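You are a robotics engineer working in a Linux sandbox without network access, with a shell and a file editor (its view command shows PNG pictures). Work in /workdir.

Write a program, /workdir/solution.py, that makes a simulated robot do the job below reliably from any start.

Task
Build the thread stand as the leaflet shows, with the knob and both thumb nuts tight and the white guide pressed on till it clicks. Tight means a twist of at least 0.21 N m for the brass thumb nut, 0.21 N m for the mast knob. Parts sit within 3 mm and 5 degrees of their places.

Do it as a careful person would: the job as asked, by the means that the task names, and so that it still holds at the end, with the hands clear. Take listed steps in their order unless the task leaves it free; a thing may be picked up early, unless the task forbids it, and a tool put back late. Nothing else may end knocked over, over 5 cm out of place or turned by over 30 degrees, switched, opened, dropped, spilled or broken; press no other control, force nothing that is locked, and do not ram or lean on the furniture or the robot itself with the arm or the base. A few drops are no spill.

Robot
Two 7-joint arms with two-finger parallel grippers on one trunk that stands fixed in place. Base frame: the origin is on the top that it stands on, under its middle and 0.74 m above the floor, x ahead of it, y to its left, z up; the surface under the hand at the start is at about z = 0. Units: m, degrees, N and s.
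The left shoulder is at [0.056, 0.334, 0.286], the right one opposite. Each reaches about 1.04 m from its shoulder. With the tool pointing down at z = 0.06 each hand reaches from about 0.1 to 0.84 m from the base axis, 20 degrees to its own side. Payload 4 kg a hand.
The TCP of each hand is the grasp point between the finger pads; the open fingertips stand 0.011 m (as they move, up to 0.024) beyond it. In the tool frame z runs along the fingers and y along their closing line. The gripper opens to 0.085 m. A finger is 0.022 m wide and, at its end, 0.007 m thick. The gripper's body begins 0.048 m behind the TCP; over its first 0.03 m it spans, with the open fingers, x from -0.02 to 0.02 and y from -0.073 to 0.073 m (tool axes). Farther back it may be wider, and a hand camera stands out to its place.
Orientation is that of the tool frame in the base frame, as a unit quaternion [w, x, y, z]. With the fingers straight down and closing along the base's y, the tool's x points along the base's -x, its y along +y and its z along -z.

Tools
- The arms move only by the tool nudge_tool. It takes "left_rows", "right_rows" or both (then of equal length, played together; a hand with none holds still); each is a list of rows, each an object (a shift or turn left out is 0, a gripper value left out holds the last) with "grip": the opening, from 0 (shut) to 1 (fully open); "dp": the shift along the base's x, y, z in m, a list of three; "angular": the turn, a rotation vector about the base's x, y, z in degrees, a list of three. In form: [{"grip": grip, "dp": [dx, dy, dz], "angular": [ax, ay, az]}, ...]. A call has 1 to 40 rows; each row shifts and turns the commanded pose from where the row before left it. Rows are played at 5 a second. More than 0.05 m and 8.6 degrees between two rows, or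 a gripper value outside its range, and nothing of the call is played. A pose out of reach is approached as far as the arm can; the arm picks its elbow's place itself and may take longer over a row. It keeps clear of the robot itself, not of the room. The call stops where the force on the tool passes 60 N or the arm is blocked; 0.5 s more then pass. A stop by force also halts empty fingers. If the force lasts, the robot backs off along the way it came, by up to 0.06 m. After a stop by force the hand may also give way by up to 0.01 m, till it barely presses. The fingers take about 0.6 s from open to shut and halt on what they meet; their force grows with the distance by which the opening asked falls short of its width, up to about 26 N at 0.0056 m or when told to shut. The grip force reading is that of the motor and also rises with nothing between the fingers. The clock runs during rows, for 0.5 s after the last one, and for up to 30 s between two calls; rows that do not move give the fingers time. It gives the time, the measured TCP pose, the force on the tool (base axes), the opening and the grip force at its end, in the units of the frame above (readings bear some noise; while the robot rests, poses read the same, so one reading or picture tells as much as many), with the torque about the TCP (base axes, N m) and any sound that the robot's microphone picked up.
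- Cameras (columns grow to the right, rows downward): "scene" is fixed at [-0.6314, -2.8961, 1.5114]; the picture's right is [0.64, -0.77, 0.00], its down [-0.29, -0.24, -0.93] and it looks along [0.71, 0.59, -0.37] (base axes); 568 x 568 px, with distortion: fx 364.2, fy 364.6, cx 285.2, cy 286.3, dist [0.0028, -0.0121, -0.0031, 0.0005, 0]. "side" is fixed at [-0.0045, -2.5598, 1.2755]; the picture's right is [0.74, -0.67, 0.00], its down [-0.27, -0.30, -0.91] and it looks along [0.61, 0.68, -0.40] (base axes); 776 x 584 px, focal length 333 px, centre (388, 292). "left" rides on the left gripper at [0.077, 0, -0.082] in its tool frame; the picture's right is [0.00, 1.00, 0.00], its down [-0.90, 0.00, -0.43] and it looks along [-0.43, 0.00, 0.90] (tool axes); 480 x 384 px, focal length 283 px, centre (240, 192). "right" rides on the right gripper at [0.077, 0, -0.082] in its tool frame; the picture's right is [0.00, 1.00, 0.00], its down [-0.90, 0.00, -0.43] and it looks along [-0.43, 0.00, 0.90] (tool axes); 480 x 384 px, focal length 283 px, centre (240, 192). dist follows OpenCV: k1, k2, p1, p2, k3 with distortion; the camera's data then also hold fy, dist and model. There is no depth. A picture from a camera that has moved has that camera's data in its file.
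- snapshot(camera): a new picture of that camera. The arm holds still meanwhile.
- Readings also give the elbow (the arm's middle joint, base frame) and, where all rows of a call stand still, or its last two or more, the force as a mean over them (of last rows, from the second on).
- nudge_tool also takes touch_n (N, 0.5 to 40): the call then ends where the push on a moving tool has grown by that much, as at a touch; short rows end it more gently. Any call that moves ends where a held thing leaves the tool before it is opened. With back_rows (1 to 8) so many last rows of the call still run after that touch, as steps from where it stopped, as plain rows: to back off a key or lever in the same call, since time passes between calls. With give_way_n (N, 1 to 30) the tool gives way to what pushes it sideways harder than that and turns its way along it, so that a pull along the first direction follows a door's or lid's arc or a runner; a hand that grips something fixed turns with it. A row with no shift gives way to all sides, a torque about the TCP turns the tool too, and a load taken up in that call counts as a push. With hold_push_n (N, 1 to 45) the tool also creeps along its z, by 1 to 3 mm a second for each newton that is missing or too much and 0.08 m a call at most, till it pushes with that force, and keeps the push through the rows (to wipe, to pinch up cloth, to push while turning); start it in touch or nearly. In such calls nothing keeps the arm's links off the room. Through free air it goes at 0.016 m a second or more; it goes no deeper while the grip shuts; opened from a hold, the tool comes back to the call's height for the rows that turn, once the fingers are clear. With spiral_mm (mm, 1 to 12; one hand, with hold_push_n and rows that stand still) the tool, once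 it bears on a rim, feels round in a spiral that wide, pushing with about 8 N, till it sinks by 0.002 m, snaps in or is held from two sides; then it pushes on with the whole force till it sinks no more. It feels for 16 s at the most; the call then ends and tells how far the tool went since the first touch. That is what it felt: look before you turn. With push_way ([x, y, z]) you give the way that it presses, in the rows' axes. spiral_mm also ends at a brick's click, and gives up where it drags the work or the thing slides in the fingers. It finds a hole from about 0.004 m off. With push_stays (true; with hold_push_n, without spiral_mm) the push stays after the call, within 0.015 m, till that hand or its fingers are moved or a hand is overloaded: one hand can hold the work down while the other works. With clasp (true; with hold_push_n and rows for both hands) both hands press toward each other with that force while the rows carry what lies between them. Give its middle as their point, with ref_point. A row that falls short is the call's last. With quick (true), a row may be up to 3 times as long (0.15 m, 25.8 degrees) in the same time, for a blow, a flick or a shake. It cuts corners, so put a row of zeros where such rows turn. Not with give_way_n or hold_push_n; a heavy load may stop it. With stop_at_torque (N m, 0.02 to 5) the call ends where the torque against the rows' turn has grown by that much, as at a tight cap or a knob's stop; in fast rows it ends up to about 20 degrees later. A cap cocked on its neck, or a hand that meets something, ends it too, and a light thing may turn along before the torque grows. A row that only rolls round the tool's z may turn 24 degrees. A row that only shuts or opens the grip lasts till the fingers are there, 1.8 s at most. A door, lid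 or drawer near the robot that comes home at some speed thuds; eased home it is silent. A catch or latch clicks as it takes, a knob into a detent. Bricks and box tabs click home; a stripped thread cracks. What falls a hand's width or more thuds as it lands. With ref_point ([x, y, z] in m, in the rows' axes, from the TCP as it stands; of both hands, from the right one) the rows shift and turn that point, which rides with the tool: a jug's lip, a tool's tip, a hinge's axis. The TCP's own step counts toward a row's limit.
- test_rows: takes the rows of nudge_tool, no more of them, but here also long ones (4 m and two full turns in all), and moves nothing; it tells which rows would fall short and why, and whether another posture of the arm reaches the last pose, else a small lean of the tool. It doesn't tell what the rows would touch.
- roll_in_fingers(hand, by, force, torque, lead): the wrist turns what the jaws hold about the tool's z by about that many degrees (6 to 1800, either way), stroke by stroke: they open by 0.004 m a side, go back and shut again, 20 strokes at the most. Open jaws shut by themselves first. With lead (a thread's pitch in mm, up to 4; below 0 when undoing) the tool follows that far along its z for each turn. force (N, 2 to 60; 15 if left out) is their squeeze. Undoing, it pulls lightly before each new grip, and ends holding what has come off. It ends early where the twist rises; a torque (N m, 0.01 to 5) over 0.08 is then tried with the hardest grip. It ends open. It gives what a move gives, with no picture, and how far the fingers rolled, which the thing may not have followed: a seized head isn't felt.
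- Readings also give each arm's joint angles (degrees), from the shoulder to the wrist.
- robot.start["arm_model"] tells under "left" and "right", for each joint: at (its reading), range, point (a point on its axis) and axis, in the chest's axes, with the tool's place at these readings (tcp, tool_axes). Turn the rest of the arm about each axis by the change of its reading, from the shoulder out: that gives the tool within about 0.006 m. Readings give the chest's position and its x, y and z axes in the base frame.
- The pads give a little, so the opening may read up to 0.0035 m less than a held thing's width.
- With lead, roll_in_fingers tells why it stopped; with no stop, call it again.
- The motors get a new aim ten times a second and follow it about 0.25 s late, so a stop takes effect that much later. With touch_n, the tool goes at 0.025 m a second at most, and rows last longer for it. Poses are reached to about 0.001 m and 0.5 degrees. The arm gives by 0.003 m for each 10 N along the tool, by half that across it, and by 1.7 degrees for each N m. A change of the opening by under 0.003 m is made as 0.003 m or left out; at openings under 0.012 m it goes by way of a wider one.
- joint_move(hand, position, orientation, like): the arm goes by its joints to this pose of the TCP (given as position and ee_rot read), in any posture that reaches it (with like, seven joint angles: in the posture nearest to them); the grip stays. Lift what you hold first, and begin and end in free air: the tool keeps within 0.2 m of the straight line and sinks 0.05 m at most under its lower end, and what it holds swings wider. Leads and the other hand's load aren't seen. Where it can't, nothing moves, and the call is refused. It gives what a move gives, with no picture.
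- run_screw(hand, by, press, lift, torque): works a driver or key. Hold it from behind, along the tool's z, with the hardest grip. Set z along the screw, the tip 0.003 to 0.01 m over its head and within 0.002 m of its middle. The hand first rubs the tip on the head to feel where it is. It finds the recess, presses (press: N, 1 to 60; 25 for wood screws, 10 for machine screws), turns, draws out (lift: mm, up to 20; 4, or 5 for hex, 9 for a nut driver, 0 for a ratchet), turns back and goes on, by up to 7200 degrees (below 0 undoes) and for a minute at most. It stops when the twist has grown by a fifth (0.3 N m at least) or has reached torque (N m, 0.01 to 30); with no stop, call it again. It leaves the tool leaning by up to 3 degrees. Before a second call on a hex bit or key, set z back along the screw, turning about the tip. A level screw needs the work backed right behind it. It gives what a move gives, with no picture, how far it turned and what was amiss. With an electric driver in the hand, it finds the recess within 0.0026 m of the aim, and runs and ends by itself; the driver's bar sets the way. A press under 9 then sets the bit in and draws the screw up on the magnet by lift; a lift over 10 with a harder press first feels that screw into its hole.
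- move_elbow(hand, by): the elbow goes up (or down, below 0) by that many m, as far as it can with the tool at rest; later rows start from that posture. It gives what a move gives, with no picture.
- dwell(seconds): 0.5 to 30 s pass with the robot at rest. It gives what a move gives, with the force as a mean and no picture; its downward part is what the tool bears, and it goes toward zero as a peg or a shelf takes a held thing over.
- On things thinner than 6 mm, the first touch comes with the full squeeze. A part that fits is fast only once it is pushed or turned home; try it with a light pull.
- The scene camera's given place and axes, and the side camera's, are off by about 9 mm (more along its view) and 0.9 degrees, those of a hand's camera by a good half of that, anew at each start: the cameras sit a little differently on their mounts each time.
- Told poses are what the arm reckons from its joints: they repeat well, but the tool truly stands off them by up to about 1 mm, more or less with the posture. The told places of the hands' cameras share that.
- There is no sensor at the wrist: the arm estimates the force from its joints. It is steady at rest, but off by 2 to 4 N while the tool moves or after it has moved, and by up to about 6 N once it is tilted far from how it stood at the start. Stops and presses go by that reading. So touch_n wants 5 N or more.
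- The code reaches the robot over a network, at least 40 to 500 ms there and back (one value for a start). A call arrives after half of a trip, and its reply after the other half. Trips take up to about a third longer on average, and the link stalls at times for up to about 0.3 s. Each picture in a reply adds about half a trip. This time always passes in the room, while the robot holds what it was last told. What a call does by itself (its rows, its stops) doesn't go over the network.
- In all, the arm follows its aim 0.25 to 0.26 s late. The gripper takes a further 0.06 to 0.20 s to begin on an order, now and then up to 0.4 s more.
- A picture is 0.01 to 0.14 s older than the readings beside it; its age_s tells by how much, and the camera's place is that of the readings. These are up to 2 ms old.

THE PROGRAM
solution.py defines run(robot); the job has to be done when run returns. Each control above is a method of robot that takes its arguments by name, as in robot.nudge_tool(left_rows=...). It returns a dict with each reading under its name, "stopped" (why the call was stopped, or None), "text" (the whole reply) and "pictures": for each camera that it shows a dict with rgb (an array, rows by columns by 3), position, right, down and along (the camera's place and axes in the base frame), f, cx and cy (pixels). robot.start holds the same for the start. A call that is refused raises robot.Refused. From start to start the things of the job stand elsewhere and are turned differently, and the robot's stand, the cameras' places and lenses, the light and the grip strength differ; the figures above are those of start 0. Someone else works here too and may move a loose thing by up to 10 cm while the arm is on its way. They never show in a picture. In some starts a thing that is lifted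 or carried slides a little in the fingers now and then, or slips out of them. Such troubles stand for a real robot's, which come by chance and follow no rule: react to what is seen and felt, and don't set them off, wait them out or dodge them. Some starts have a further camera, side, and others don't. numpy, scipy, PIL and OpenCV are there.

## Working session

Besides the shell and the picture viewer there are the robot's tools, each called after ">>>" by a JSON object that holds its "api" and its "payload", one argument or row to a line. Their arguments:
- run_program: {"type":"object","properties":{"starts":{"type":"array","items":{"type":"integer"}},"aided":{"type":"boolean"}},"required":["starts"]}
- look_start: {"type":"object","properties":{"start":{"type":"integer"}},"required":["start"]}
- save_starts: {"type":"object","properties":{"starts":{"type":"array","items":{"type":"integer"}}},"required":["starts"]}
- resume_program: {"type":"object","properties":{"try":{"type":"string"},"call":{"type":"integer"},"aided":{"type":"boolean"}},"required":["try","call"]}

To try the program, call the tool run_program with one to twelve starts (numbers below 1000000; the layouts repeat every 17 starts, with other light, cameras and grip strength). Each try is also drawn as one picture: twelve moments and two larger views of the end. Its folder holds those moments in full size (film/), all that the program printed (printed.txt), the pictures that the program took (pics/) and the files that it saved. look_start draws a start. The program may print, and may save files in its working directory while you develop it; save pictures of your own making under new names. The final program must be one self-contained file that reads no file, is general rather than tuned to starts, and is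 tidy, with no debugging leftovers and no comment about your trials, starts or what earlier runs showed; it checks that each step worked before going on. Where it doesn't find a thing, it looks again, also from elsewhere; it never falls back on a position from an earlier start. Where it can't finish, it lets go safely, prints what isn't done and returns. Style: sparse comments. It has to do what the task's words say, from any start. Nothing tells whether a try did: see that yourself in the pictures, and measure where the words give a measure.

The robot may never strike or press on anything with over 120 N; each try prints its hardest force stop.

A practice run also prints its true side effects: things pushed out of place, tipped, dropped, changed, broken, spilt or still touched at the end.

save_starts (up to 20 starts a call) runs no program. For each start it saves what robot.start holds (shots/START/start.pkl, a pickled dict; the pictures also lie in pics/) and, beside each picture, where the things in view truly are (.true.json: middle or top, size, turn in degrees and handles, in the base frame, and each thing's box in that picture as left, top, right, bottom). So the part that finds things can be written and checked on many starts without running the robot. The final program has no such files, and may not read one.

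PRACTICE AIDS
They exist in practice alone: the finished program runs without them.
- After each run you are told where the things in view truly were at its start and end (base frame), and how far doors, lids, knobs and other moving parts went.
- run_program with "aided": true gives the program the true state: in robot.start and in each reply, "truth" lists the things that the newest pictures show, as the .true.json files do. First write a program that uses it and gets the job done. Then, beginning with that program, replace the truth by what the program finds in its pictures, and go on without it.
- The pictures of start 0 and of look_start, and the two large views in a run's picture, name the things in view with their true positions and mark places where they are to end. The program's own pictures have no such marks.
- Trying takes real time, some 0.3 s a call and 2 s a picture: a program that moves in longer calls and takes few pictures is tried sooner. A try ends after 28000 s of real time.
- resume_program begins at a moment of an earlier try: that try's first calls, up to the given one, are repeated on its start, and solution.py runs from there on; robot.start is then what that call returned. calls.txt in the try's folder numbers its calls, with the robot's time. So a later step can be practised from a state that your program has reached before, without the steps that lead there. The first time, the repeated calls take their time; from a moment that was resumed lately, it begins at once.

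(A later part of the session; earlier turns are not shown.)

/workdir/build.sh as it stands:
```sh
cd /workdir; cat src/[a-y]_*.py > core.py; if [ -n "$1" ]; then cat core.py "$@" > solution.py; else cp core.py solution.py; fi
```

```bash
cd /workdir && cat src/h_plan.py src/i_scout.py src/j_keep.py
```

```text
# ---------------------------------------------------------------- grasps

# Where on a finger's pad a part may be held, the best first: mm across the finger and back from its tip.
PAD_POINTS = [(0, 10), (0, 7), (0, 4.5), (5, 6), (-5, 6), (0, 3), (7, 4), (-7, 4), (8, 3), (-8, 3), (0, 1.4)]
HOVER = 0.014
ROOMY, TIGHT = 3 * MM, 1 * MM  # room round the hand as it takes a part


class Grasp:
    """A way to hold a part where it is so wide: the tool, turned by R in the part's frame, has that spot on its pads."""

    def __init__(self, kind, spot, wide, R, across, depth):
        self.tilt, tip = round(angle(R[:, 2], -EZ)), fingertip(wide)
        self.tool = Pose(spot - R @ [across * MM, 0, tip - depth * MM], R)
        x, y, z = self.tool.local(kind.shape.skin).T
        self.width = 2 * abs(y[(abs(x) < 11.5 * MM) & (z < tip + 0.5 * MM)]).max(initial=0)
        self.opening, self.loose = min(FULL_OPENING, self.width + 14 * MM), self.width + 9 * MM
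        self.back = max(0.045, tip - z.min() + 0.02)
        self.taking, self.letting_go = hand_boxes(self.width, self.opening), hand_boxes(self.width, self.loose)
        self.mishaps = 0
        self.sound = abs(self.width - wide) < 3.5 * MM and hand_boxes(self.width + 2 * MM).gaps(np.c_[x, y, z]).min() > 0

    def snug(self):
        grasp = copy.copy(self)
        grasp.opening, grasp.taking = self.loose, self.letting_go
        return grasp

    def moved_to(self, tool):
        grasp = copy.copy(self)
        grasp.tool = tool
        return grasp


@functools.cache
def grasps(kind):
    """All sound grasps of a kind with their costs, the best first; a short part that lies may be taken by its ends."""
    shape, options = kind.shape, []
    spots = [(8 * k, height * EZ) for k, height in enumerate(kind.holds)]
    spots += [(30, spots[0][1] + x * EX) for x in (-0.04, 0.04) if kind is GUIDE_ARM]
    for (cost, spot), tilt in itertools.product(spots, range(-135, 136, 15)):
        wide = np.ptp(shape.skin[abs(shape.skin[:, 2] - spot[2]) < 2 * MM, 1])
        options += [(cost + 0.3 * abs(tilt) + 3 * k, Grasp(kind, spot, wide, DOWN @ turn(EY, tilt), *point))
                    for k, point in enumerate(PAD_POINTS) if tilt or not point[0]]
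    for k, side in itertools.product(range(3), (-90, 90)) if kind.rolls and shape.height < 0.06 else ():
        options.append((45 + 3 * k, Grasp(kind, shape.middle, shape.height, turn(EX, side) @ DOWN, *PAD_POINTS[k])))
    return sorted((option for option in options if option[1].sound), key=lambda option: option[0])


def pinches(kind, pose):
    """Grasps of a part as it lies, from all sides; the fingers may turn it as they close."""
    shape, options = kind.shape, []
    reach = int(np.ptp(shape.skin @ kind.lengthwise) / 0.05)
    for k, yaw, slope in grid(range(-reach, reach + 1), range(0, 360, 15), (0, -20, 20, -40, 40)):
        R = pose.R.T @ turn(EZ, yaw + bearing(pose.R @ kind.lengthwise)) @ DOWN @ turn(EY, slope)
        spot, skew = shape.middle + 0.022 * k * kind.lengthwise, abs(wrap(angle(R[:, 1], kind.lengthwise), 90))
        options += [(skew + 8 * abs(k) + 3 * n, Grasp(kind, spot, Grasp(kind, spot, kind.width, R, *point).width, R, *point))
                    for n, point in enumerate(PAD_POINTS[:8]) if abs(R[:, 1] @ kind.lengthwise) * shape.radius < 0.035]
    return sorted((option for option in options if option[1].sound), key=lambda option: option[0])


class Goal:
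    """Where a part is to go: its pose, the height at which it meets its post, and how far it may be let fall."""

    def __init__(self, shape, pose, entry=None):
        self.pose, self.final = pose, entry is not None
        self.rise = entry - pose.p[2] if self.final else 0.01
        slack = self.rise - np.clip(0.6 * shape.height, 0.012, 0.025) if self.final else 0.004 + 0.004 * (pose.z[2] < 0.7)
        self.drops = [drop * MM for drop in (0.5, 3, 7, 12) if drop * MM < max(MM, slack)]
        self.turned = 0

    def bears(self, thing):
        return self.final and norm((thing.middle - self.pose.p)[:2]) < 0.015

    def engages(self, thing):
        return thing.kind.screwed and self.bears(thing) and angle(thing.pose.z, EZ) < 6


def spins(kind, pose):
    """The poses in which the part looks the same."""
    if kind.turns:
        return [pose * at(0, 0, 0, yaw) for yaw in np.arange(0, 360, 360 / kind.turns)]
    tilt = angle(pose.z, EZ)
    R = turn(EZ, bearing(pose.z)) @ turn(EY, tilt) if tilt > 5 else swing(EZ, pose.z)
    return [Pose(pose.p, R @ turn(EZ, yaw)) for yaw in np.arange(0, 360, 10)]


def easiest(space, poses, grasp, hand, clearance, rise, posture, screwing=False):
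    """Of the part's poses, the one that leaves the hand most room, also upward and backward, for least turning."""
    arm, options = space.arm, []
    for pose in poses:
        tool = pose * grasp.tool
        slope = angle(tool.z, -EZ)
        if slope < 70 and abs(tool.R[2, 1]) < 0.7 and arm.reaches(tool):
            q = arm.posture(tool)
            strain = (8 - np.minimum(q - LIMITS[:, 0], LIMITS[:, 1] - q)).clip(0).sum()
            if screwing:
                strain += 0.2 * max(0, q[5] + STROKE) if q[2] > 38 else np.inf
            options.append((0.3 * slope + 0.04 * abs(q - posture).max() + strain, q, pose, tool))
    best = np.inf, None, None
    for effort, q, pose, tool in sorted(options, key=lambda option: option[0]):
        if effort >= best[0]:
            break
        room = space.room(q, hand)
        cost = effort + 2.5 * max(0, 10 - room / MM)
        ways = (share * way for way in (-grasp.back * tool.z, rise * EZ) for share in (1, 0.6, 0.3))
        if room >= clearance and cost < best[0] and all(space.allows(tool.shifted(d), hand, clearance) for d in ways):
            best = cost, pose, q
    return best


def release_for(space, kind, grasp, goal, posture):
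    """The cost of bringing a held part to goal, and the part's pose as it is let go."""
    best = np.inf, None
    for drop in goal.drops:
        if 1.5 * drop / MM < best[0]:
            cost, pose, _ = easiest(space, spins(kind, goal.pose.up(drop)), grasp, grasp.letting_go, MM,
                                    goal.rise + HOVER - drop, posture, kind.screwed and goal.final)
            best = min(best, (cost + 1.5 * drop / MM, pose), key=lambda option: option[0])
    return best


class Plan:
    def __init__(self, cost, arm, grasp, pick, goal):
        self.cost, self.arm, self.grasp, self.pick, self.goal = cost, arm, grasp, pick, goal
        self.standoff = pick.shifted(-grasp.back * pick.z)


def plan_move(spaces, kind, pose, goal, steepest=135, clearance=ROOMY, choice=None):
    """The easiest way for one of the arms to take a part from pose to goal; None if there is none."""
    best, poses = None, [pose] if choice else spins(kind, pose)
    if kind.reversible and kind.rolls and not choice:
        poses += spins(kind, pose * Pose().turned(DOWN, kind.shape.middle))
    for cost, grasp in choice or grasps(kind):
        if best and cost > best.cost - 15:
            break
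        if goal.final and grasp.tilt > steepest * (not kind.screwed) or abs(angle(goal.pose.z, EZ) - grasp.tilt) > 65:
            continue
        cost += 10 * grasp.mishaps
        grasp = grasp if clearance >= ROOMY else grasp.snug()
        for space in spaces:
            taking, spun, q = easiest(space, poses, grasp, grasp.taking, clearance, 0.03, space.arm.present_posture())
            total = cost + taking + release_for(space, kind, grasp, goal, q)[0] if spun else np.inf
            total += 4 * (space is not spaces[0])
            if total < (best.cost if best else np.inf):
                best = Plan(total, space.arm, grasp, spun * grasp.tool, goal)
    return best


def resting_places(bench, thing, tilt):
    """Level places with room round them where a part may be put down at this tilt, the best first."""
    shape, board = thing.shape, bench.board
    cells = grid(np.arange(-40, 41), np.arange(-30, 21), [0])
    points = np.vstack([t.pose(t.shape.skin[::9]) for t in bench.things(thing)])
    room = np.array([(norm((points - p)[:, :2]) - 0.4 * points[:, 2]).min() for p in board(cells / 100)]).reshape(81, 51)
    cells = grid(np.arange(-30, 31, 2), np.arange(-22, 11, 2), [0])
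    spots, options = board(cells / 100), []
    handy = -0.25 * abs(norm(spots[:, :2]) - 0.5).clip(0.1) - 0.05 * norm(spots - bench.base.pose.p)
    for yaw in np.arange(0, 360, 45) if tilt or thing.kind.turns else [0]:
        R = board.R @ turn(EZ, yaw) @ turn(EY, tilt)
        foot = np.unique(np.round((shape.skin - shape.middle) @ R.T @ board.R * [100, 100, 0]), axis=0).astype(int)
        under = cells[:, None] + foot
        level = np.ptp(bench.floor(board((under + np.sign(foot)) / 100)), axis=1) == 0
        free = room[(under[..., 0] + 40).clip(0, 80), (under[..., 1] + 30).clip(0, 50)].min(1)
        merit = free.clip(max=0.04) + handy - 0.01 * unit(spots) @ R[:, 2] + thing.kind.turns * bench.floor(spots).clip(max=0.01)
        merit[~level | (free < 0.008) | (under[..., 1].min(1) < -23)] = -1
        for _ in range(2):
            k = merit.argmax()
            options += [(merit[k], Pose(spots[k] - R @ shape.middle, R))] * bool(merit[k] > -1)
            merit[norm(spots - spots[k]) < 0.08] = -1
    return [Goal(shape, bench.settled(shape, pose)) for _, pose in sorted(options, key=lambda option: -option[0])[:8]]


def plan_aside(spaces, thing, goal, tilts, steepest, clearance):
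    """A move to a resting place, at one of these tilts, from which the part can go on toward goal."""
    bench, kind = spaces[0].bench, thing.kind
    for tilt in tilts:
        onward = [goal] + (resting_places(bench, thing, 0)[:1] if tilt > 45 and 0 in kind.asides else [])
        failures = 0
        for rest in resting_places(bench, thing, tilt):
            first = failures < 3 and plan_move(spaces, kind, thing.pose, rest, clearance=clearance)
            failures += not first
            then = rest.pose if tilt > 45 else bench.settled(kind.shape, rest.pose * Pose(R=turn(EY, -tilt)))
            if first and (not goal or any(plan_move(spaces, kind, then, g, steepest) for g in onward[::-1])):
                return first


def plan_rescue(spaces, thing):
    """A move of a hemmed-in part into the open, as it lies."""
    choice = pinches(thing.kind, thing.pose)
    tilt = min(thing.kind.rests, key=lambda rest: abs(rest - angle(thing.pose.z, EZ)))
    plans = (plan_move(spaces, thing.kind, thing.pose, rest, 180, TIGHT, choice)
             for rest in resting_places(spaces[0].bench, thing, tilt)[:4] if norm(rest.pose.p - thing.pose.p) > 0.03)
    return next(filter(None, plans), None)


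# ---------------------------------------------------------------- looking about

PARKED = {'right': Pose((0.38, -0.42, 0.3), turn(EZ, -15) @ DOWN), 'left': Pose((0.46, 0.58, 0.34), turn(EZ, 30) @ DOWN)}

# Looks over the bench: the aim (mm from the base's middle, along the board), the distance and the camera's side.
SURVEY = {'right': [(-120, 40, 420, -90), (-400, 30, 400, -90), (-390, -50, 400, 0), (-130, -90, 400, 90),
                    (0, 0, 270, 90), (0, 0, 270, 0), (0, 0, 270, -90)],
          'left': [(40, 60, 420, -90), (300, 140, 400, -90), (310, -60, 400, -45), (190, -110, 400, 180),
                   (0, 0, 270, 180), (0, 0, 270, -90), (0, 0, 270, 0)]}


class Load:
    """A part in a hand; hold is its pose in the tool's frame."""

    def __init__(self, arm, thing, grasp):
        self.arm, self.thing, self.grasp, self.hold, self.width = arm, thing, grasp, grasp.tool.inv(), arm.width

    def slipped(self):
        return self.arm.width < self.width - max(5 * MM, 0.3 * self.width)


class Scout:
    def __init__(self, robot):
        self.robot, self.bench = robot, Bench()
        self.arms = {hand: Arm(robot, hand) for hand in PARKED}
        self.views, self.load = [], None

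    def other(self, arm):
        return self.arms['left' if arm.hand == 'right' else 'right']

    def space(self, arm, *but):
        other = self.other(arm)
        return Space(self.bench, arm, other, PARKED[other.hand], self.load and self.load.thing, *but)

    def travel(self, arm, goal, opening=None):
        """Moves through free air; long ways lead over the top of any cone, wherever it may stand."""
        other = self.other(arm)
        if goal is not PARKED[arm.hand] and norm(other.aim.p - PARKED[other.hand].p) > 0.02:
            self.travel(other, PARKED[other.hand])
        hand, load, hang = hand_boxes(*sorted((arm.width, opening or arm.width))), None, 0.025
        if self.load and self.load.arm is arm:
            load = self.load.hold, self.load.thing.shape.bounds
            hang = max(hang, -(self.load.hold(self.load.thing.shape.hull) @ goal.R[2]).min())
        lowest = (CONE.height + 0.02 + hang) * (norm((goal.p - arm.aim.p)[:2]) > 0.12)
        rows = self.space(arm).route(arm.present_posture(), goal, hand, load, lowest)
        if rows is None:
            raise Trouble(f'no free way for the {arm.hand} hand')
        arm.raise_elbow()
        way, stopped = [arm.aim, *rows], arm.play(rows, opening)
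        if arm.reckon() > 8 * MM or stopped:
            if load and self.load.slipped():
                raise Trouble(f'the {self.load.thing.kind.name} slipped out')
            arm.retrace(way)
            raise Trouble(f'the {arm.hand} hand fell short: {stopped}')
        if goal is PARKED[arm.hand] and abs(arm.joints[2]) > 60:
            arm.swing_to(goal)

    def look(self, arm):
        if self.load:
            self.load.thing.pose = self.load.arm.pose * self.load.hold
        self.views = self.views[-19:] + [arm.look()]
        return self.views[-1]

    def look_at(self, arm, target, distance, heading=None, slant=0):
        for pose in itertools.islice(self.space(arm).vantages(target, distance, heading, slant), 3):
            with reported():
                self.travel(arm, pose, FULL_OPENING)
                return self.look(arm)

    def wake(self):
        """Lifts both hands and brings the arms into the posture that the routes count on."""
        for arm in self.arms.values():
            arm.line(Pose([*arm.aim.p[:2], max(arm.aim.p[2], 0.36)], arm.aim.R))
        for arm in (self.arms['left'], self.arms['right']):
            for R in (turn(EZ, yaw) for yaw in (0, 90, -90)):
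                if arm.swing_to(Pose(PARKED[arm.hand].up(0.04).p, R @ PARKED[arm.hand].R)):
                    break
            self.travel(arm, PARKED[arm.hand])

    def find_board(self):
        arm = self.arms['right']
        for x, y in ((0.45, 0.08), (0.5, -0.2), (0.4, 0.3), (0.25, 0)):
            view = self.look_at(arm, np.array([x, y, 0]), 0.46, 0)
            plate = view and find_plate([view], Pose((x, y, BOARD_TOP)), 0.25)
            if plate:
                away = np.sign(plate.R[:, 1] @ (self.arms['left'].shoulder - plate.p))
                return Pose(plate.p, plate.R * [away, away, 1])
        raise Trouble('the base is not to be seen')

    def survey(self, arm, spots):
        board = self.bench.board
        views = [self.look_at(arm, board([u * MM, v * MM, 0]), distance * MM, bearing(board.R[:, 0]) + side)
                 for u, v, distance, side in spots]
        return [view for view in views if view]

    def get_bearings(self):
        bench = self.bench
        self.wake()
        bench.base.pose = bench.board = bench.rack.pose = bench.stools.pose = self.find_board()
        bench.leaflet.pose = bench.board * Pose((0, 0.225, 0.122), turn(EX, 60))
        plates = []
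        for arm in self.arms.values():
            views = self.survey(arm, SURVEY[arm.hand])
            plate, share = calibrate(arm, views, find_plate(views[-3:], bench.base.pose, 0.0) or bench.base.pose)
            arm.wood = wood_colour(views, plate)
            plates.append(plate)
        bench.base.pose = bench.board = bench.rack.pose = bench.stools.pose = plates[0].toward(plates[1], 0.5)
        bench.leaflet.pose = find_leaflet(self.views, bench.board) or bench.leaflet.pose


# ---------------------------------------------------------------- keeping track of the parts

class Keeper(Scout):
    def glance(self, target, *how):
        """A view of target by the nearer arm or else the other, if either gets one."""
        arm = self.arms['left' if self.bench.board.local(target)[0] > -0.05 else 'right']
        return self.look_at(arm, target, *how) or self.look_at(self.other(arm), target, *how)

    def take_stock(self):
        bench = self.bench
        bench.parts = [Thing(kind, bench.board * place, racked=True) for kind, place in RACKED]
        bench.parts += [Thing(kind) for kind in LOOSE]
        hints = [hint for kind in dict.fromkeys(LOOSE) for hint in self.recognise(kind, self.views)]
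        for thing in bench.parts:
            if not thing.pose:
                with reported():
                    self.seek(thing, hints)

    def recognise(self, kind, views):
        """Gives the lost parts of a kind the places where the views show one; returns the unsure finds."""
        bench = self.bench
        kin, others, hints = [t for t in bench.parts if t.kind is kind], bench.things(), []
        finds = [bench.revisit(haunt, views[-1], others) for t in kin if not t.pose for haunt in t.haunts]
        for found in sorted(finds + bench.search(kind, views, others), key=lambda f: -f.score):
            lost = [t for t in kin if not t.pose]
            if lost and all(norm(found.middle - t.middle) > 0.8 * kind.width for t in kin + hints if t.pose):
                if found.score > SURE:
                    lost[0].become(found)
                elif found.score > 0.25:
                    hints.append(found)
        return hints

    def make_out(self, thing, place):
        """Looks from three sides for a part that may rest on other things near place; tells whether it is there."""
        kind, others = thing.kind, self.bench.things(thing)
        views = [self.glance(place, 0.18 + kind.shape.radius, side, -15) for side in (-45, 75, 195)]
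        views = [view for view in views if view]
        if not any(angle(a.camera.p - place, b.camera.p - place) > 20 for a in views for b in views):
            return False
        found = perched(kind, place, views, others)
        least = max(SURE, likeness(kind, thing.pose, views, others) + 0.03 if thing.pose else 0)
        if found.score < least or any(t.kind is kind and norm(t.middle - found.middle) < 0.8 * kind.width for t in others):
            return False
        thing.become(found)
        return True

    def scan(self, thing, looks):
        """Takes these looks till a lost part is found, and nearer ones at unsure finds; returns what stays unsure."""
        tried, unsure = [], []
        while looks and not thing.pose:
            target, distance, heading = looks.pop(0)
            view = self.glance(target, distance, heading)
            for hint in self.recognise(thing.kind, [view])[:2] if view else ():
                if distance < 0.25:
                    unsure.append(hint)
                elif all(norm(hint.middle - place) > 0.02 for place in tried):
                    tried.append(hint.middle)
                    looks.insert(0, (hint.middle, 0.22, None))
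        return sorted(unsure, key=lambda hint: -hint.score)

    def seek(self, thing, hints=()):
        """Looks for a lost part: where it seemed to be, round its last places, then all over the bench."""
        near = [(hint.middle, 0.22, None) for hint in hints if hint.kind is thing.kind][:3]
        near += [(haunt.middle * [1, 1, 0], 0.33, side) for side in (-45, 135) for haunt in thing.haunts[:2]]
        far = [(self.bench.board([u, v, 0]), 0.36, side) for side in (-45, 135, 45)
               for u in (-0.42, -0.15, 0.1, 0.35) for v in (0.09, -0.15)]
        for looks, posts in ((near, [haunt for haunt in thing.haunts[::-1] if haunt.racked]), (far, [])):
            places = [hint.middle for hint in posts + self.scan(thing, looks)[:2]]
            for k, place in enumerate(places):
                if not thing.pose and all(norm(place - earlier) > 8 * MM for earlier in places[:k]):
                    self.make_out(thing, place)
        if not thing.pose:
            raise Trouble(f'the {thing.kind.name} is not to be found')

    def watch(self, view, *but):
        """Notices loose parts that have been moved; tells whether any has."""
        bench, moved = self.bench, False
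        for thing in bench.parts:
            if not thing.pose or thing.seat or thing.racked or thing in but:
                continue
            kind, others = thing.kind, bench.things(thing)
            if (view.outline(kind.shape, thing.pose, others)[3] > 0.7 and view.cover(kind, thing.pose, 0.2)[0] < 0.2
                    and view.slide(kind.shape, thing.pose, others, 0.15)[0] < 0.4):
                thing.lose()
                moved = True
            for found in bench.search(kind, [view], bench.things())[:1] if thing.pose and kind.shape is CONE else ():
                if found.score > SURE:
                    thing.become(found)
                    moved = True
        for kind in {thing.kind for thing in bench.parts if not thing.pose}:
            self.recognise(kind, [view])
        return moved

    def check(self, thing, view):
        """Brings a part's pose up to date from a near view; tells whether the view leaves no doubt."""
        kind, others = thing.kind, self.bench.things(thing)
        if thing.racked:
            found = self.bench.revisit(thing, view, others)
            if found.score > SURE - 0.1:
                thing.pose = found.pose
                return True
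        fits = self.bench.examine(thing, view)
        if fits[0].score < SURE - 0.05:
            thing.lose()
            self.recognise(kind, [view])
            return False
        moved = norm(fits[0].middle - thing.middle) > 0.012
        thing.become(fits[0])
        rivals = [f for f in fits if f.score > thing.score - 0.08 and angle(f.pose.z, thing.pose.z) > 7]
        either_way = kind.turns == 4 and right_way_round(kind.shape, thing.pose, thing.views, others)[0] < 0.35
        return not (moved or rivals or either_way or thing.leaning)

    def inspect(self, thing):
        """Makes sure of how a part lies and of what is round it; returns the arm that looked."""
        heading, slant, sure = None, 0, False
        for _ in range(5):
            if not thing.pose:
                self.seek(thing)
                heading, slant = None, 0
            place = thing.middle
            view = self.glance(place, 0.18 + np.ptp(thing.pose(thing.shape.hull), axis=0).max() / 2, heading, slant)
            if not view:
                raise Trouble(f'no view of the {thing.kind.name}')
            self.watch(view, thing)
            sure = self.check(thing, view) or slant and thing.pose and norm(thing.middle - place) < 8 * MM
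            if not thing.pose or sure and not thing.racked and thing.score < 0.58 + 0.15 * thing.leaning:
                sure = self.make_out(thing, place) or sure
            for cone in [t for t in self.bench.parts if t.shape is CONE and not t.pose and t is not thing]:
                self.seek(cone)
            if sure:
                return self.views[-1].arm
            heading, slant = bearing(view.tool.R[:, 1]) + 90 - 90 * np.sign(view.arm.roll), -15
        raise Trouble(f'the {thing.kind.name} is not to be made out')
```

```bash
cd /workdir && cat src/k_handle.py src/l_build.py
```

```text
# ---------------------------------------------------------------- taking and putting

class Handler(Keeper):
    def plan(self, thing, goal, arm, clearance, *but):
        """Rather than fit a part with a steeply tilted hand, stands it up nearby first."""
        spaces, kind = [self.space(a, thing, *but) for a in (arm, self.other(arm))], thing.kind
        standing, lying = ([tilt for tilt in kind.asides if (tilt < 45) == up] for up in (True, False))
        return (goal and plan_move(spaces, kind, thing.pose, goal, 30, clearance)
                or plan_aside(spaces, thing, goal, standing, 30, clearance)
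                or goal and plan_move(spaces, kind, thing.pose, goal, 135, clearance)
                or plan_aside(spaces, thing, goal, lying, 135, clearance))

    def fetch(self, thing, goal):
        """Takes up a part on its way to goal, or else the part that is in its way; tells where that goes next."""
        arm = self.inspect(thing)
        near = [t for t in self.bench.parts if t.pose and not t.seat and t is not thing and norm(t.middle - thing.middle) < 0.22]
        near.sort(key=lambda t: norm((t.middle - thing.middle)[:2]) - t.middle[2])
        for clearance in (ROOMY, TIGHT):
            plan = self.plan(thing, goal, arm, clearance)
            if plan:
                self.take(thing, plan)
                return plan.goal
            for other in near[:4] if goal and self.plan(thing, goal, arm, clearance, *near[:4]) else ():
                if self.plan(thing, goal, arm, clearance, other) and self.plan(other, None, arm, clearance):
                    return self.fetch(other, None)
        plan = plan_rescue([self.space(a, thing) for a in (arm, self.other(arm))], thing)
        if plan:
            self.take(thing, plan)
            return plan.goal
        self.drag(thing, arm)
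        raise Trouble(f'the {thing.kind.name} lay where it could not be taken')

    def poise(self, arm, top):
        """Brings the shut fingertips just over a point."""
        grasp = grasps(GUIDE)[0][1].moved_to(Pose((0, 0, fingertip(0) + 8 * MM), DOWN))
        _, pose, _ = easiest(self.space(arm), spins(GUIDE, Pose(top)), grasp, hand_boxes(0), ROOMY, 0.03, arm.present_posture())
        if not pose:
            raise Trouble(f'no room for the {arm.hand} fingertips')
        self.travel(arm, (pose * grasp.tool).up(0.02), 0)
        arm.line(pose * grasp.tool)

    def drag(self, thing, arm):
        """Draws a part away from what hems it in, with the fingertips pressed lightly on its top."""
        bench, skin = self.bench, thing.pose(thing.shape.skin)
        ways = np.array([turn(EZ, yaw) @ EX for yaw in range(0, 360, 30)])
        around = skin + 0.015 * ways[:, None] + 2 * MM * EZ
        blocked = sum((t.shape.inside(t.pose.local(around)) for t in bench.things(thing)), bench.floor(around) > around[..., 2])
        away = -unit(blocked.mean(1) @ ways + 0.01 * thing.middle * [1, 1, 0])
        self.poise(arm, [*thing.middle[:2], skin[:, 2].max()])
        arm.push(7, 8)
        arm.line(arm.aim.shifted(0.025 * away), 3 * MM, hold_push_n=7)
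        self.withdraw(arm, 0.04)
        thing.pose = thing.pose.shifted(0.025 * away)
        thing.lose()

    def pinpoint(self, thing, view):
        """A part's pose from just before the fingers."""
        kind, others = thing.kind, self.bench.things(thing)
        views = [view] + [v for v in thing.views[:2] if v.arm is view.arm or thing.leaning]
        if thing.racked:
            pose = fit(kind.shape, thing.pose, views, (1.5, 1.5, 0.5), (0.7, 0.7, 2), others=others)
        else:
            pose = self.bench.refine(kind, thing.pose, views, others, thing.leaning)
        if not kind.turns:
            pose = Pose(pose.p, swing(thing.pose.z, pose.z) @ thing.pose.R)
        if (norm(pose(kind.shape.middle) - thing.middle) > 5 * MM or pose.degrees_to(thing.pose) > 7
                or likeness(kind, pose, [view], others) < 0.3):
            raise Trouble(f'the {kind.name} is not where it was')
        return pose

    def take(self, thing, plan):
        arm, grasp = plan.arm, plan.grasp
        grasp.mishaps += 1
        self.travel(arm, plan.standoff, grasp.opening)
        view = self.look(arm)
        if self.watch(view, thing):
            raise Trouble('something has been moved')
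        pose = self.pinpoint(thing, view)
        pick, thing.pose = pose * thing.pose.inv() * plan.pick, pose
        arm.play([pick.shifted(-back * pick.z) for back in np.linspace(grasp.back - 4 * MM, 0, 12)], touch_n=9)
        if norm(arm.pose.p - pick.p) > 3.5 * MM:
            self.withdraw(arm, grasp.back)
            raise Trouble(f'the fingers met something by the {thing.kind.name}')
        arm.grip(0)
        if not -6 * MM < arm.width - grasp.width < 3 * MM:
            self.withdraw(arm, grasp.back, grasp.opening)
            thing.lose()
            raise Trouble(f'the grip on the {thing.kind.name} is amiss')
        self.load = Load(arm, thing, grasp)
        self.load.hold = self.load.hold.shifted(arm.pose.local(pick.p) * [1, 0, 1])
        thing.leave()
        if not plan.goal.engages(thing):
            self.lift(0.03 + plan.goal.bears(thing) * plan.goal.rise)
        grasp.mishaps -= 1

    def lift(self, height):
        """Raises the load; one that may be caught on a thread is not forced."""
        arm, thing = self.load.arm, self.load.thing
        caught = thing.kind.screwed and thing.haunts[-1].racked
        stopped = arm.line(arm.aim.up(height), 0.01, **{'touch_n': 12} if caught else {})
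        if stopped and not self.load.slipped():
            arm.line(arm.aim.up(thing.pose.p[2] - (arm.aim * self.load.hold).p[2]), 0.005)
            self.let_go(thing.pose)
            thing.lose()
        if not self.load or self.load.slipped():
            raise Trouble(f'the {thing.kind.name} did not come up')

    def withdraw(self, arm, back, opening=None):
        if opening:
            arm.grip(opening)
        arm.line(arm.aim.shifted(-back * arm.aim.z), 0.015)
        arm.reckon()

    def let_go(self, pose):
        """Opens the fingers on a part that is then to lie at pose, and looks at it from a little way back."""
        load, self.load = self.load, None
        load.thing.pose, load.thing.leaning, load.thing.views = pose, False, []
        self.withdraw(load.arm, load.grasp.back, load.grasp.loose)
        return self.look(load.arm)

    def hover(self, goal):
        """Brings the load over goal and sees how it sits in the hand; returns the view and the part's pose for letting go."""
        load = self.load
        arm, kind = load.arm, load.thing.kind
        for _ in range(3):
            hold = load.hold
            _, pose = release_for(self.space(arm), kind, load.grasp.moved_to(hold.inv()), goal, arm.present_posture())
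            if not pose:
                break
            self.travel(arm, pose.up(goal.pose.p[2] + goal.rise + HOVER - pose.p[2]) * hold.inv())
            view = self.look(arm)
            if load.slipped():
                break
            load.hold = fit_held(kind.shape, hold, view)
            load.thing.pose = arm.pose * load.hold
            if norm(load.hold.inv().p - hold.inv().p) < 3 * MM and load.hold.degrees_to(hold) < 4:
                return view, pose
        raise Trouble(f'the {kind.name} cannot be put down as it is held')

    def lower(self, tool, left):
        """Lowers the tool till it is at that pose or meets something, most gently with that far left to go."""
        arm = self.load.arm
        heights = [arm.aim.p[2] - tool.p[2] - MM]
        while heights[-1] > 0:
            heights.append(max(0, heights[-1] - (1.5 if abs(heights[-1] - left) < 6 * MM else 4) * MM))
        arm.play([tool.up(h) for h in heights], touch_n=7)
        if self.load.slipped():
            raise Trouble(f'the {self.load.thing.kind.name} slipped out')
        return arm.pose.p[2] - tool.p[2]

    def set_down(self, goal):
        thing = self.load.thing
        view, pose = self.hover(goal)
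        if self.watch(view, thing):
            raise Trouble('something has been moved')
        self.lower(pose * self.load.hold.inv(), 0)
        if angle(pose.z, EZ) < 45:
            pose = pose.turned(swing(pose.z, EZ), pose.p)
        self.check(thing, self.let_go(self.bench.settled(thing.shape, pose)))

    def recover(self):
        """Frees the hands after a trouble: what one still holds is put down."""
        load = self.load
        for attempt in range(3):
            if not self.load or load.slipped():
                break
            with reported():
                load.arm.line(load.arm.aim.up(0.02), 0.01)
                load.arm.reckon()
                grasp, space = load.grasp.moved_to(load.hold.inv()), self.space(load.arm)
                goals = (goal for tilt in load.thing.kind.asides for goal in resting_places(self.bench, load.thing, tilt)
                         if release_for(space, load.thing.kind, grasp, goal, load.arm.present_posture())[1])
                for goal in itertools.islice(goals, attempt, attempt + 1):
                    self.set_down(goal)
        if self.load:
            if not load.slipped():
                load.arm.line(Pose([*load.arm.aim.p[:2], 0.03], load.arm.aim.R), 0.005, touch_n=6)
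            load.thing.pose, self.load = load.arm.pose * load.hold, None
            load.thing.lose()
            self.withdraw(load.arm, 0.03, load.grasp.opening)


# ---------------------------------------------------------------- screwing

class Screwing:
    """Turns a load that bears on its stud by strokes of the wrist; the goal keeps count of the degrees."""

    def __init__(self, load, space, goal, axis):
        self.load, self.arm, self.goal = load, load.arm, goal
        self.seat = np.r_[axis[:2], goal.pose.p[2] + 0.5 * MM + load.hold.inv().p[2]]
        self.low, self.high = (self.free_roll(space, sign) for sign in (-1, 1))

    def free_roll(self, space, sign):
        *q, roll = self.arm.present_posture()
        while sign * roll < STROKE and space.room([*q, roll + 10 * sign], self.load.grasp.letting_go) > 2 * MM:
            roll += 10 * sign
        return np.clip(roll, -STROKE, STROKE)

    def turn(self, degrees, step, **options):
        start = self.arm.roll
        stopped = self.arm.play(rolls(self.arm.aim, degrees, step), **options)
        self.goal.turned += self.arm.roll - start
        return bool(stopped)

    def stroke(self, start, degrees, step=23.5, sink=0, **options):
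        """Takes a new grip at this roll of the wrist and turns; tells whether the twist stopped it."""
        aim = self.arm.aim
        upright = Pose([*self.seat[:2], max(aim.p[2] - sink, self.seat[2])], swing(aim.z, -EZ) @ aim.R)
        back = rolls(upright, start - self.arm.roll)
        self.arm.play([aim, upright, *back, back[-1]], self.load.grasp.loose, 0)
        if self.load.slipped():
            raise Trouble(f'the {self.load.thing.kind.name} has come off')
        return self.turn(degrees, step, **options)

    def holds(self, torque, degrees=42):
        return self.stroke(min(self.arm.roll, self.high - degrees), degrees, 3, stop_at_torque=torque)

    def tighten(self, torque):
        """Whether the load holds against this twist, both before and after some last hard turns."""
        if not self.holds(torque):
            return False
        for _ in range(3):
            if self.holds(0.5, 30):
                break
        return all(self.holds(torque) for _ in range(1 if self.goal.turned > 2200 else 2))

    def run(self):
        """Tells whether the load is on and tight; one that jams at once is undone again."""
        span = self.high - self.low
        if span < 60:
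            return False
        sink = LEAD * span / 360
        self.arm.push(5, 4)
        self.turn(max(0, self.high - self.arm.roll), 15, hold_push_n=5, stop_at_torque=0.45)
        self.arm.line(self.arm.pose)
        torque = 0.28
        while not (self.stroke(self.low, span, sink=sink, stop_at_torque=torque) and self.tighten(torque)):
            if self.goal.turned > 4200:
                raise Trouble(f'the {self.load.thing.kind.name} does not get tight')
            torque = 0.28 if self.goal.turned < 3000 else 0.23
        if self.goal.turned > 1400:
            return True
        for _ in range(int(self.goal.turned / span) + 2):
            self.stroke(self.high, -span, sink=-sink)
        return False


# ---------------------------------------------------------------- building

class Builder(Handler):
    def __init__(self, robot):
        super().__init__(robot)
        self.built = []

    def true_place(self, view, goal):
        """The shift from where goal is thought to be to where this view shows it."""
        bench = self.bench
        plate = fit(BARE_PLATE, bench.base.pose, [view], (1, 1, 0.5), (0.05, 0.05, 0.2), others=bench.things(bench.base))
        top = goal.pose.up(goal.rise).p
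        shift = plate(bench.base.pose.local(top)) - top
        for mast in [t for t in self.built if t.kind.turns == 4][-1:]:
            seed = mast.pose.shifted(shift)
            seen = fit(mast.shape, seed, [view], (0.7, 0.7, 0.5), (0.5, 0.5, 1), others=bench.things(mast))
            shift = seen(mast.pose.local(top)) - top
        return shift * [1, 1, 0]

    def screw(self, goal, axis):
        """Tells whether the load is screwed tight; after a trouble it is left on its thread."""
        thing = self.load.thing
        try:
            return Screwing(self.load, self.space(self.load.arm), goal, axis).run()
        except Trouble:
            self.let_go(goal.pose)
            thing.lose()
            raise

    def insert(self, goal):
        """Puts the load on its post or into its socket; a nut or the knob is screwed tight."""
        load = self.load
        arm, kind = load.arm, load.thing.kind
        if goal.engages(load.thing):
            if self.screw(goal, arm.aim.p):
                return
            self.lift(goal.rise + HOVER)
        for last_try in (False, False, True):
            view, pose = self.hover(goal)
            if kind.screwed and (angle(load.hold.z, -EZ) > 5 or abs(load.hold(kind.shape.middle)[0]) > 3 * MM):
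                raise Trouble(f'the {kind.name} has slid in the fingers')
            pose = pose.shifted(self.true_place(view, goal))
            depth = goal.pose.p[2] + goal.rise - pose.p[2]
            tool = pose * load.hold.inv()
            left = self.lower(tool, depth)
            if kind.screwed:
                goal.turned = 0
                if abs(left - depth) < 6 * MM and self.screw(goal, pose.p):
                    return
            else:
                for spiral in (left > depth - 5 * MM, True):
                    if arm.pose.p[2] - tool.p[2] > 3 * MM:
                        arm.push(10, 8, **{'spiral_mm': 4} if spiral else {})
                *aside, left = arm.pose.p - tool.p
                if norm(aside) < 5.5 * MM and left < max(3 * MM, depth - (0.006 if last_try and kind.turns == 4 else 0.012)):
                    return
            arm.line(arm.aim.up(tool.p[2] + depth + HOVER - arm.aim.p[2]), 0.005)
            arm.reckon()
        raise Trouble(f'the {kind.name} does not go on')

    def press(self, thing):
        """Presses the guide down with the shut fingertips till it clicks."""
        for arm in sorted(self.arms.values(), key=lambda a: norm(a.pose.p - thing.middle)) * 2:
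            if not self.clicked():
                with reported():
                    self.poise(arm, thing.pose.up(thing.shape.height).p)
                    for newtons in (6, 22, 32, 44):
                        if not self.clicked():
                            arm.push(newtons, 8)
                    self.withdraw(arm, 0.04)
        if not self.clicked():
            raise Trouble('the guide has not clicked')

    def clicked(self):
        return any(sound in arm.heard for arm in self.arms.values() for sound in ('snap', 'click'))

    def views_round(self, view, thing, slant):
        """This view and then, as they are asked for, views of the part from other sides."""
        yield view
        for side in (-45, 45, 135):
            yield from filter(None, [self.look_at(view.arm, thing.middle, 0.2, side, slant)])

    def seat_in(self, view, thing, goal):
        """By what margin the view shows the part on its post (one from above tells less), and how high over its place."""
        others, best = self.bench.things(thing), (-1, 0)
        least = 0.48 if angle(view.camera.p - thing.middle, EZ) < 38 else 0.22 if thing.kind is SPRING else 0.33
        for rise in np.arange(0, goal.rise + 2 * MM, 1.5 * MM):
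            pose = fit(thing.shape, goal.pose.up(rise), [view], (1, 1, 0.7), (1, 1, 1), others=others, reaches=(2, 1.5))
            score = likeness(thing.kind, pose, [view], others) - 0.1 * (rise > 2.5 * MM)
            best = max(best, (score - least, pose.p[2] - goal.pose.p[2]))
        return best

    def confirm(self, thing, view, goal):
        """Makes sure from pictures that the part is down on its place."""
        readings = []
        for view in self.views_round(view, thing, -30):
            readings.append(self.seat_in(view, thing, goal))
            if readings[-1][0] > 0 and readings[-1][1] < 3.3 * MM:
                return
        margin, rise = max(readings)
        thing.pose, thing.racked = goal.pose.up(rise), True
        if margin <= 0:
            thing.lose()
        raise Trouble(f'the {thing.kind.name} is not down on its place')

    def skew(self, view, beam):
        """By how many degrees the guide arm is turned from its place."""
        place, others = self.bench.base.pose * beam.seat, self.bench.things(beam)
        for view in self.views_round(view, beam, 15):
            poses = [fit(beam.shape, place * at(0, 0, 0, yaw), [view], (2, 2, 1), (1, 1, 4), others=others, reaches=(5, 3, 2, 1.5))
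                     for yaw in range(-12, 13, 3)]
            score, yaw = max((likeness(beam.kind, pose, [view], others), bearing(place.R.T @ pose.R[:, 0])) for pose in poses)
            if score > 0.35:
                return yaw
        raise Trouble('the guide arm is not to be made out')

    def square(self, view, grasp):
        """Tightening the knob twists the masts in their play; this turns them back, by the knob."""
        arm, beam = view.arm, next(t for t in self.built if t.kind is GUIDE_ARM)
        for _ in range(6):
            above = view.tool
            skew = self.skew(view, beam)
            if abs(skew) < 1.5:
                return
            self.travel(arm, above, grasp.loose)
            arm.line(above.up(-grasp.back), 0.01)
            arm.grip(0)
            arm.play(rolls(arm.aim, skew, 1), stop_at_torque=0.22)
            self.withdraw(arm, grasp.back, grasp.loose)
            view = self.look(arm)
        raise Trouble('the guide arm stands askew')

    def put_on(self, kind, goal):
        """Brings a part of this kind to goal, by way of a resting place if need be; returns it, its grasp and a view of it."""
        for _ in range(12):
            free = [t for t in self.bench.parts if t.kind is kind and not t.seat]
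            thing = min(free, key=lambda t: norm(t.middle - goal.pose.p) if t.pose else 0)
            try:
                step = self.fetch(thing, goal)
                if step is not goal:
                    self.set_down(step)
                    continue
                grasp = self.load.grasp
                self.insert(goal)
                view = self.let_go(goal.pose)
                self.confirm(thing, view, goal)
                return thing, grasp, view
            except Trouble as trouble:
                print(trouble)
                self.recover()
                if not thing.pose and thing.haunts and goal.bears(thing.haunts[-1]):
                    thing.haunts[2:] = [Thing(kind, goal.pose.up(rise), racked=True) for rise in (0, goal.rise)]
        raise Trouble(f'the {kind.name} could not be fitted')

    def build_in(self, kind, place, entry):
        thing, grasp, view = self.put_on(kind, Goal(kind.shape, self.bench.base.pose * place, BOARD_TOP + entry * MM))
        thing.seat = place
        if kind is GUIDE:
            self.press(thing)
        if kind is KNOB:
            self.square(view, grasp)
        self.built.append(thing)

    def build(self):
        for step in STEPS[len(self.built):]:
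            self.build_in(*step)

    def clear_off(self):
        for arm in self.arms.values():
            try:
                self.travel(arm, PARKED[arm.hand], FULL_OPENING)
            except Trouble:
                self.withdraw(arm, 0.1)


def run(robot):
    builder = Builder(robot)
    try:
        builder.get_bearings()
        builder.take_stock()
        builder.build()
        print('The thread stand is built.')
    except Trouble as trouble:
        print(f'Stopped: {trouble}. Not done:', ', '.join(step[0].name for step in STEPS[len(builder.built):]))
    builder.clear_off()
```

```bash
cd /workdir && cat dev.py mk.py ed.py rv.py dg.py; cp -r src src_c10; ls runs | tail -30
```

```text
# dev only
import pickle, time, base64, traceback
LOG = open('log.txt', 'w')
STATE = None
HOOK = [None]
_print = print
def log(*a): _print(*a, file=LOG, flush=True)
def print(*a): log('!!', *a); _print(f'[{NOW["n"]}]', *[str(x)[:110] for x in a])
NOW = {'n': 0, 'v': 0, 'b': None, 'last': {}, 't': 0}
def uvz(p):
    b = NOW['b'].bench
    return np.round(b.board.local(p) / MM, 1).tolist()
def r1(x): return np.round(x, 1).tolist()
class Proxy:
    def __init__(s, robot, start):
        s.r, s.start, s.Refused = robot, start, robot.Refused
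    def __getattr__(s, name):
        f = getattr(s.r, name)
        def call(**k):
            NOW['n'] += 1
            r = f(**k)
            if name != 'snapshot':
                h = k.get('hand') or ('left' if 'left_rows' in k else 'right')
                NOW['last'] = {x: y for x, y in r.items() if x not in ('pictures', 'truth', 'text')}; NOW['t'] = r['t']
                o = {x: y for x, y in k.items() if not x.endswith('_rows') and x not in ('position', 'orientation', 'like', 'hand', 'push_way')}
                ex = {x[:14]: str(y)[:150] if x != 'stopped' else y[11:18] + y[y.find(':'):][:60] for x, y in r.items() if y is not None and not (x.startswith(('left_', 'right_', 'chest')) or 'joints allow' in x or x in ('text', 'truth', 'pictures', 't'))}
                log(f"   #{NOW['n']} t{r['t']} {h[0]}{len(k.get(h + '_rows', []))} {uvz(r[h + '_position'])} F{r[h + '_force']} w{r[h + '_gripper_width'] * 1e3:.1f} J3,7 {r[h + '_joint angles'][2]:.0f},{r[h + '_joint angles'][6]:.0f} e{r[h + '_elbow'][2]:.2f}", o or '', ex or '')
            return r
        return call
def dump(b):
    P = lambda p: p and (p.p, p.R)
    return dict(board=P(b.bench.board), base=P(b.bench.base.pose), leaflet=P(b.bench.leaflet.pose),
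                parts=[(t.kind.name, P(t.pose), t.leaning, t.racked, P(t.seat), [(P(h.pose), h.leaning, h.racked) for h in t.haunts]) for t in b.bench.parts],
                built=[b.bench.parts.index(t) for t in b.built], arms={h: (P(a.mount), a.wood, P(a.aim), a.heard) for h, a in b.arms.items()},
                load=b.load and (b.bench.parts.index(b.load.thing), P(b.load.hold), b.load.arm.hand, b.load.width, next((i for i, g in enumerate(grasps(b.load.thing.kind)) if g[1].letting_go is b.load.grasp.letting_go), 0)),
                now={k: v for k, v in NOW.items() if k != 'b'}, start={k: v for k, v in b.robot.start.items() if k in ('arm_model', 'chest position')})
def restore(b, d):
    P = lambda p: p and Pose(*p)
    kinds = {k.name: k for k in LOOSE + [r[0] for r in RACKED]}
    B = b.bench; B.board = B.rack.pose = B.stools.pose = P(d['board']); B.base.pose = P(d['base']); B.leaflet.pose = P(d['leaflet']); B.parts = []
    for n, p, le, ra, se, la in d['parts']:
        t = Thing(kinds[n], P(p), le, ra); t.seat = P(se); t.haunts = [Thing(t.kind, P(a), x, y) for a, x, y in la] if isinstance(la, list) else []; B.parts.append(t)
    b.built = [B.parts[i] for i in d['built']]
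    for h, (m, w, aim, heard) in d['arms'].items(): a = b.arms[h]; a.mount, a.wood, a.aim, a.heard = P(m), w, P(aim), heard
    if d['load']:
        i, hold, h, w, g = d['load']; b.load = Load(b.arms[h], B.parts[i], grasps(B.parts[i].kind)[g][1]); b.load.hold, b.load.width = P(hold), w
_look = Arm.look
def look(self):
    v = _look(self); NOW['v'] += 1; v.number = NOW['v']
    p = self.shot['pictures'][self.hand]
    pickle.dump(dict(p, rgb=cv2.imencode('.png', np.asarray(p['rgb']))[1], hand=self.hand, tcp=(self.pose.p, self.pose.R), width=self.width, mount=(self.mount.p, self.mount.R), cast=self.wood,
                     truth=self.shot.get('truth'), tag=traceback.extract_stack()[-3].name, t=self.reply['t'], joints=self.joints, extra=dump(NOW['b'])), open(f'v{v.number:03d}.pkl', 'wb'))
    log(f'   view {v.number} #{NOW["n"]}', traceback.extract_stack()[-3].name)
    return v
Arm.look = look
def wrapm(cls, name, after):
    f = getattr(cls, name) if cls else globals()[name]
    def g(*a, **k):
        t = time.process_time(); r = f(*a, **k); s = after(r, *a, **k)
        if s: log(f' {name}:', s, f'({time.process_time() - t:.0f}s)' if time.process_time() - t > 2 else '')
        return r
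    setattr(cls, name, g) if cls else globals().__setitem__(name, g)
def desc(t): return f'{t.kind.name} ' + (f'{uvz(t.middle)} t{angle(t.pose.z, EZ):.0f} s{t.score:.2f}' if t.pose else 'LOST')
def held_truth(v, hold):
    t = NOW['b'].load.thing; c = (v.tool * hold)(t.shape.middle)
    return ' '.join(f"true-est {r1(v.tool.R.T @ (o['centre'] - c) / MM)} tilt {o['tilt']}" for o in v.arm.shot.get('truth') or [] if o['name'] == t.kind.name and norm(o['centre'] - c) < 0.025)
def true_of(t, v):
    O = [o for o in v.arm.shot.get('truth') or [] if o['name'] == t.kind.name]
    o = t.pose and O and min(O, key=lambda o: norm(o['centre'] - t.middle))
    return f" | true-est {r1((o['centre'] - t.middle) / MM)} t{o['tilt']}" if o else ''.join(f" | true {uvz(np.array(o['centre']))} t{o['tilt']}" for o in O)
wrapm(Keeper, 'check', lambda r, s, t, v: f'{r} {desc(t)}' + 'L' * bool(t.leaning) + 'R' * bool(t.racked) + true_of(t, v))
wrapm(Keeper, 'watch', lambda r, s, *a: r and [desc(t) for t in s.bench.parts if not t.pose or t.shape is CONE])
wrapm(Keeper, 'take_stock', lambda r, s: [desc(t) for t in s.bench.parts if not t.racked])
wrapm(Keeper, 'make_out', lambda r, s, t, p: f'{r} at {uvz(p)} {desc(t)}' + true_of(t, s.views[-1]))
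wrapm(Keeper, 'seek', lambda r, s, t, *a: desc(t))
wrapm(Handler, 'plan', lambda r, *a: f'{r.arm.hand} cost {r.cost:.0f} tilt {r.grasp.tilt} tool {r1(r.grasp.tool.p / MM)} w {r.grasp.width / MM:.1f} to {uvz(r.goal.pose.p)}' if r else 'none')
wrapm(None, 'plan_rescue', lambda r, *a: f'{r.arm.hand} cost {r.cost:.0f} tilt {r.grasp.tilt} tool {r1(r.grasp.tool.p / MM)} w {r.grasp.width / MM:.1f} to {uvz(r.goal.pose.p)}' if r else 'none')
wrapm(Handler, 'pinpoint', lambda r, s, t, v: f'{r1((r(t.shape.middle) - t.middle) / MM)} {r.degrees_to(t.pose):.1f}deg like {likeness(t.kind, r, [v], s.bench.things(t)):.2f}')
wrapm(None, 'fit_held', lambda r, sh, h, v: f'{r1((r(h.inv().p)) / MM)} {r1(rotation_vector(r.R @ h.R.T))} e{v.agreement(*v.outline(sh, v.tool * r, held=True)[1:3]):.2f} ' + held_truth(v, r))
wrapm(Builder, 'true_place', lambda r, s, *a: r1(r @ s.bench.board.R / MM))
wrapm(Handler, 'lower', lambda r, s, tool, left: f'left {r / MM:.1f} of {left / MM:.1f}, off {r1((s.load.arm.pose.p - tool.p) @ s.bench.board.R / MM)[:2]}')
wrapm(Builder, 'skew', lambda r, *a: f'{r:.1f}')
wrapm(Screwing, 'tighten', lambda r, s, *a: f'{r} turned {s.goal.turned:.0f} range {s.low:.0f} {s.high:.0f}')
wrapm(Builder, 'seat_in', lambda r, *a: f'{r[0]:.2f} {r[1] / MM:.1f}')
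_build_in = Builder.build_in
def build_in(self, kind, *a):
    pickle.dump(dump(self), open(f'state{len(self.built)}.pkl', 'wb'))
    log(f'STEP {len(self.built)} {kind.name} after call {NOW["n"]} t{NOW["t"]} cpu {time.process_time():.0f}')
    if len(self.built) == STOP: raise SystemExit
    _build_in(self, kind, *a)
Builder.build_in = build_in
_init = Builder.__init__
def init(self, robot):
    start = dict(robot.start)
    if STATE:
        d = pickle.loads(base64.b64decode(STATE)); start = {**d['start'], **d['now']['last']}; NOW.update(d['now'])
    _init(self, Proxy(robot, start)); NOW['b'] = self
    if STATE:
        restore(self, d); self.get_bearings = self.take_stock = lambda: None
Builder.__init__ = init
STOP = None
_run = run
def run(robot):
    try:
        if HOOK[0]: HOOK[0](Builder(robot))
        else: _run(robot)
    except SystemExit: pass
    except Exception: log(traceback.format_exc()); _print('CRASH', traceback.format_exc()[-150:])
    log(f'END t{NOW["t"]} calls {NOW["n"]} views {NOW["v"]} cpu {time.process_time():.0f}')
"""mk.py [stop=N] [state=FILE] [extra.py..]: dev build"""
import sys,os,base64,pickle
os.system('sh build.sh dev.py'); s=open('solution.py').read()
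for a in sys.argv[1:]:
    if a.startswith('stop='): s+=f'STOP = {a[5:]}\n'
    elif a.startswith('state='):
        d=pickle.load(open(a[6:],'rb')); d=d.get('extra',d); print('resume at call',d['now']['n']); s+=f'STATE = {base64.b64encode(pickle.dumps(d))!r}\n'
    else: s+=open(a).read()
open('solution.py','w').write(s)
def sub(p,a,b,n=1):
    p=p if '/' in p or p.endswith('.py') else __import__('glob').glob(f'src/{p}_*.py')[0]
    s=open(p).read(); assert s.count(a)>=1,(p,a); open(p,'w').write(s.replace(a,b) if n==0 else s.replace(a,b,n))
def between(p,a,b,new):
    p=p if '/' in p or p.endswith('.py') else __import__('glob').glob(f'src/{p}_*.py')[0]
    s=open(p).read(); i=s.index(a); j=s.index(b,i+1) if b else len(s); open(p,'w').write(s[:i]+new+s[j:])
"""load logged views with their state"""
from dsl import *
kinds={k.name:k for k in LOOSE+[r[0] for r in RACKED]}
def P(p): return p and Pose(*p)
def load(run,n):
    d=raw(f'{run}/v{n:03d}.pkl'); a=FA(d['hand']); a.mount=Pose(*d['mount']); a.wood=d['cast']; a.pose=Pose(*d['tcp']); a.width=d['width']
    v=View(d,a); v.tag=d['tag']; v.number=n; v.truth=d['truth']; v.t=d['t']; e=v.state=d['extra']
    B=v.bench=Bench(); B.board=B.rack.pose=B.stools.pose=P(e['board']); B.base.pose=P(e['base']); B.leaflet.pose=P(e['leaflet'])
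    for nm,p,le,ra,se,la in e['parts']:
        t=Thing(kinds[nm],P(p),le,ra); t.seat=P(se); B.parts.append(t)
    v.held=e['load'] and B.parts[e['load'][0]]; v.hold=e['load'] and P(e['load'][1]); v.grasp=e['load'] and grasps(v.held.kind)[e['load'][4]][1]
    return v
def tags(run): return [(k+1,pickle.load(open(f,'rb'))['tag']) for k,f in enumerate(sorted(glob.glob(run+'/v[0-9]*.pkl')))]
def sheet(T,cols):
    T=list(T)
    while len(T)%cols: T.append(0*T[0])
    cv2.imwrite('v.png',np.vstack([np.hstack(T[i:i+cols]) for i in range(0,len(T),cols)]))
def full(v,scale=1,over=True):
    im=cv2.resize(np.ascontiguousarray(v.rgb[:,:,::-1]),None,fx=scale,fy=scale,interpolation=cv2.INTER_CUBIC)
    for t in v.bench.things() if over else ():
        if t.kind in(LEAFLET,STOOLS,RACK): continue
        for p in (v.outline(t.shape,t.pose,(),t is v.held)[1]+.5)*scale-.5: cv2.circle(im,(int(p[0]*8),int(p[1]*8)),5,(255,255,0),-1,cv2.LINE_AA,3)
    cv2.putText(im,f'{v.number} {v.tag}',(3,13),0,.5,(0,255,255),1); return im
if __name__=='__main__':
    run=glob.glob(f'runs/{sys.argv[1]}')[0]
    sheet([full(load(run,abs(int(n))),float(sys.argv[3]),int(n)>0) for n in sys.argv[4:]],int(sys.argv[2]))
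"""dg.py RUN step [maxlines]: digest of a step"""
import sys,re
L=open('runs/'+sys.argv[1].replace('s','_start')+'/log.txt').read().split('\n'); on=False; out=[]; v=''
for l in L:
    if l.startswith('STEP'): on=l.split()[1]==sys.argv[2]
    if not on: continue
    if l.startswith('   view'): v='v'+l.split()[1]; continue
    if l.startswith('   #') or l.startswith((' true_place',' pinpoint')): continue
    l=re.sub(r'\.\d(?=[,\]])','',l); l=re.sub(r' tool \[.*?\] w [\d.]+','',l); l=l.replace(', ',',')
    for k in('tension ','brass thumb ',' yarn cone','china ','cone ','true-est '): l=l.replace(k,'')
    out.append((v+' ' if l[:6] in(' check',' make_',' seek:',' seat_',' fit_h') else '')+l.strip()[:95])
a=int(sys.argv[4]) if len(sys.argv)>4 else 0
print('\n'.join(out[a:a+int((sys.argv+[40])[3])]), f'\n({len(out)} lines)')
021_start41
021_start43
021_start47
021_start48
021_start49
021_start50
022_start37
023_start35
024_start51
024_start52
024_start53
024_start54
024_start55
024_start57
024_start58
024_start59
024_start61
024_start62
024_start63
025_start0
026_start59
027_start64
027_start65
027_start66
027_start67
027_start68
027_start69
027_start70
027_start71
027_start74
```

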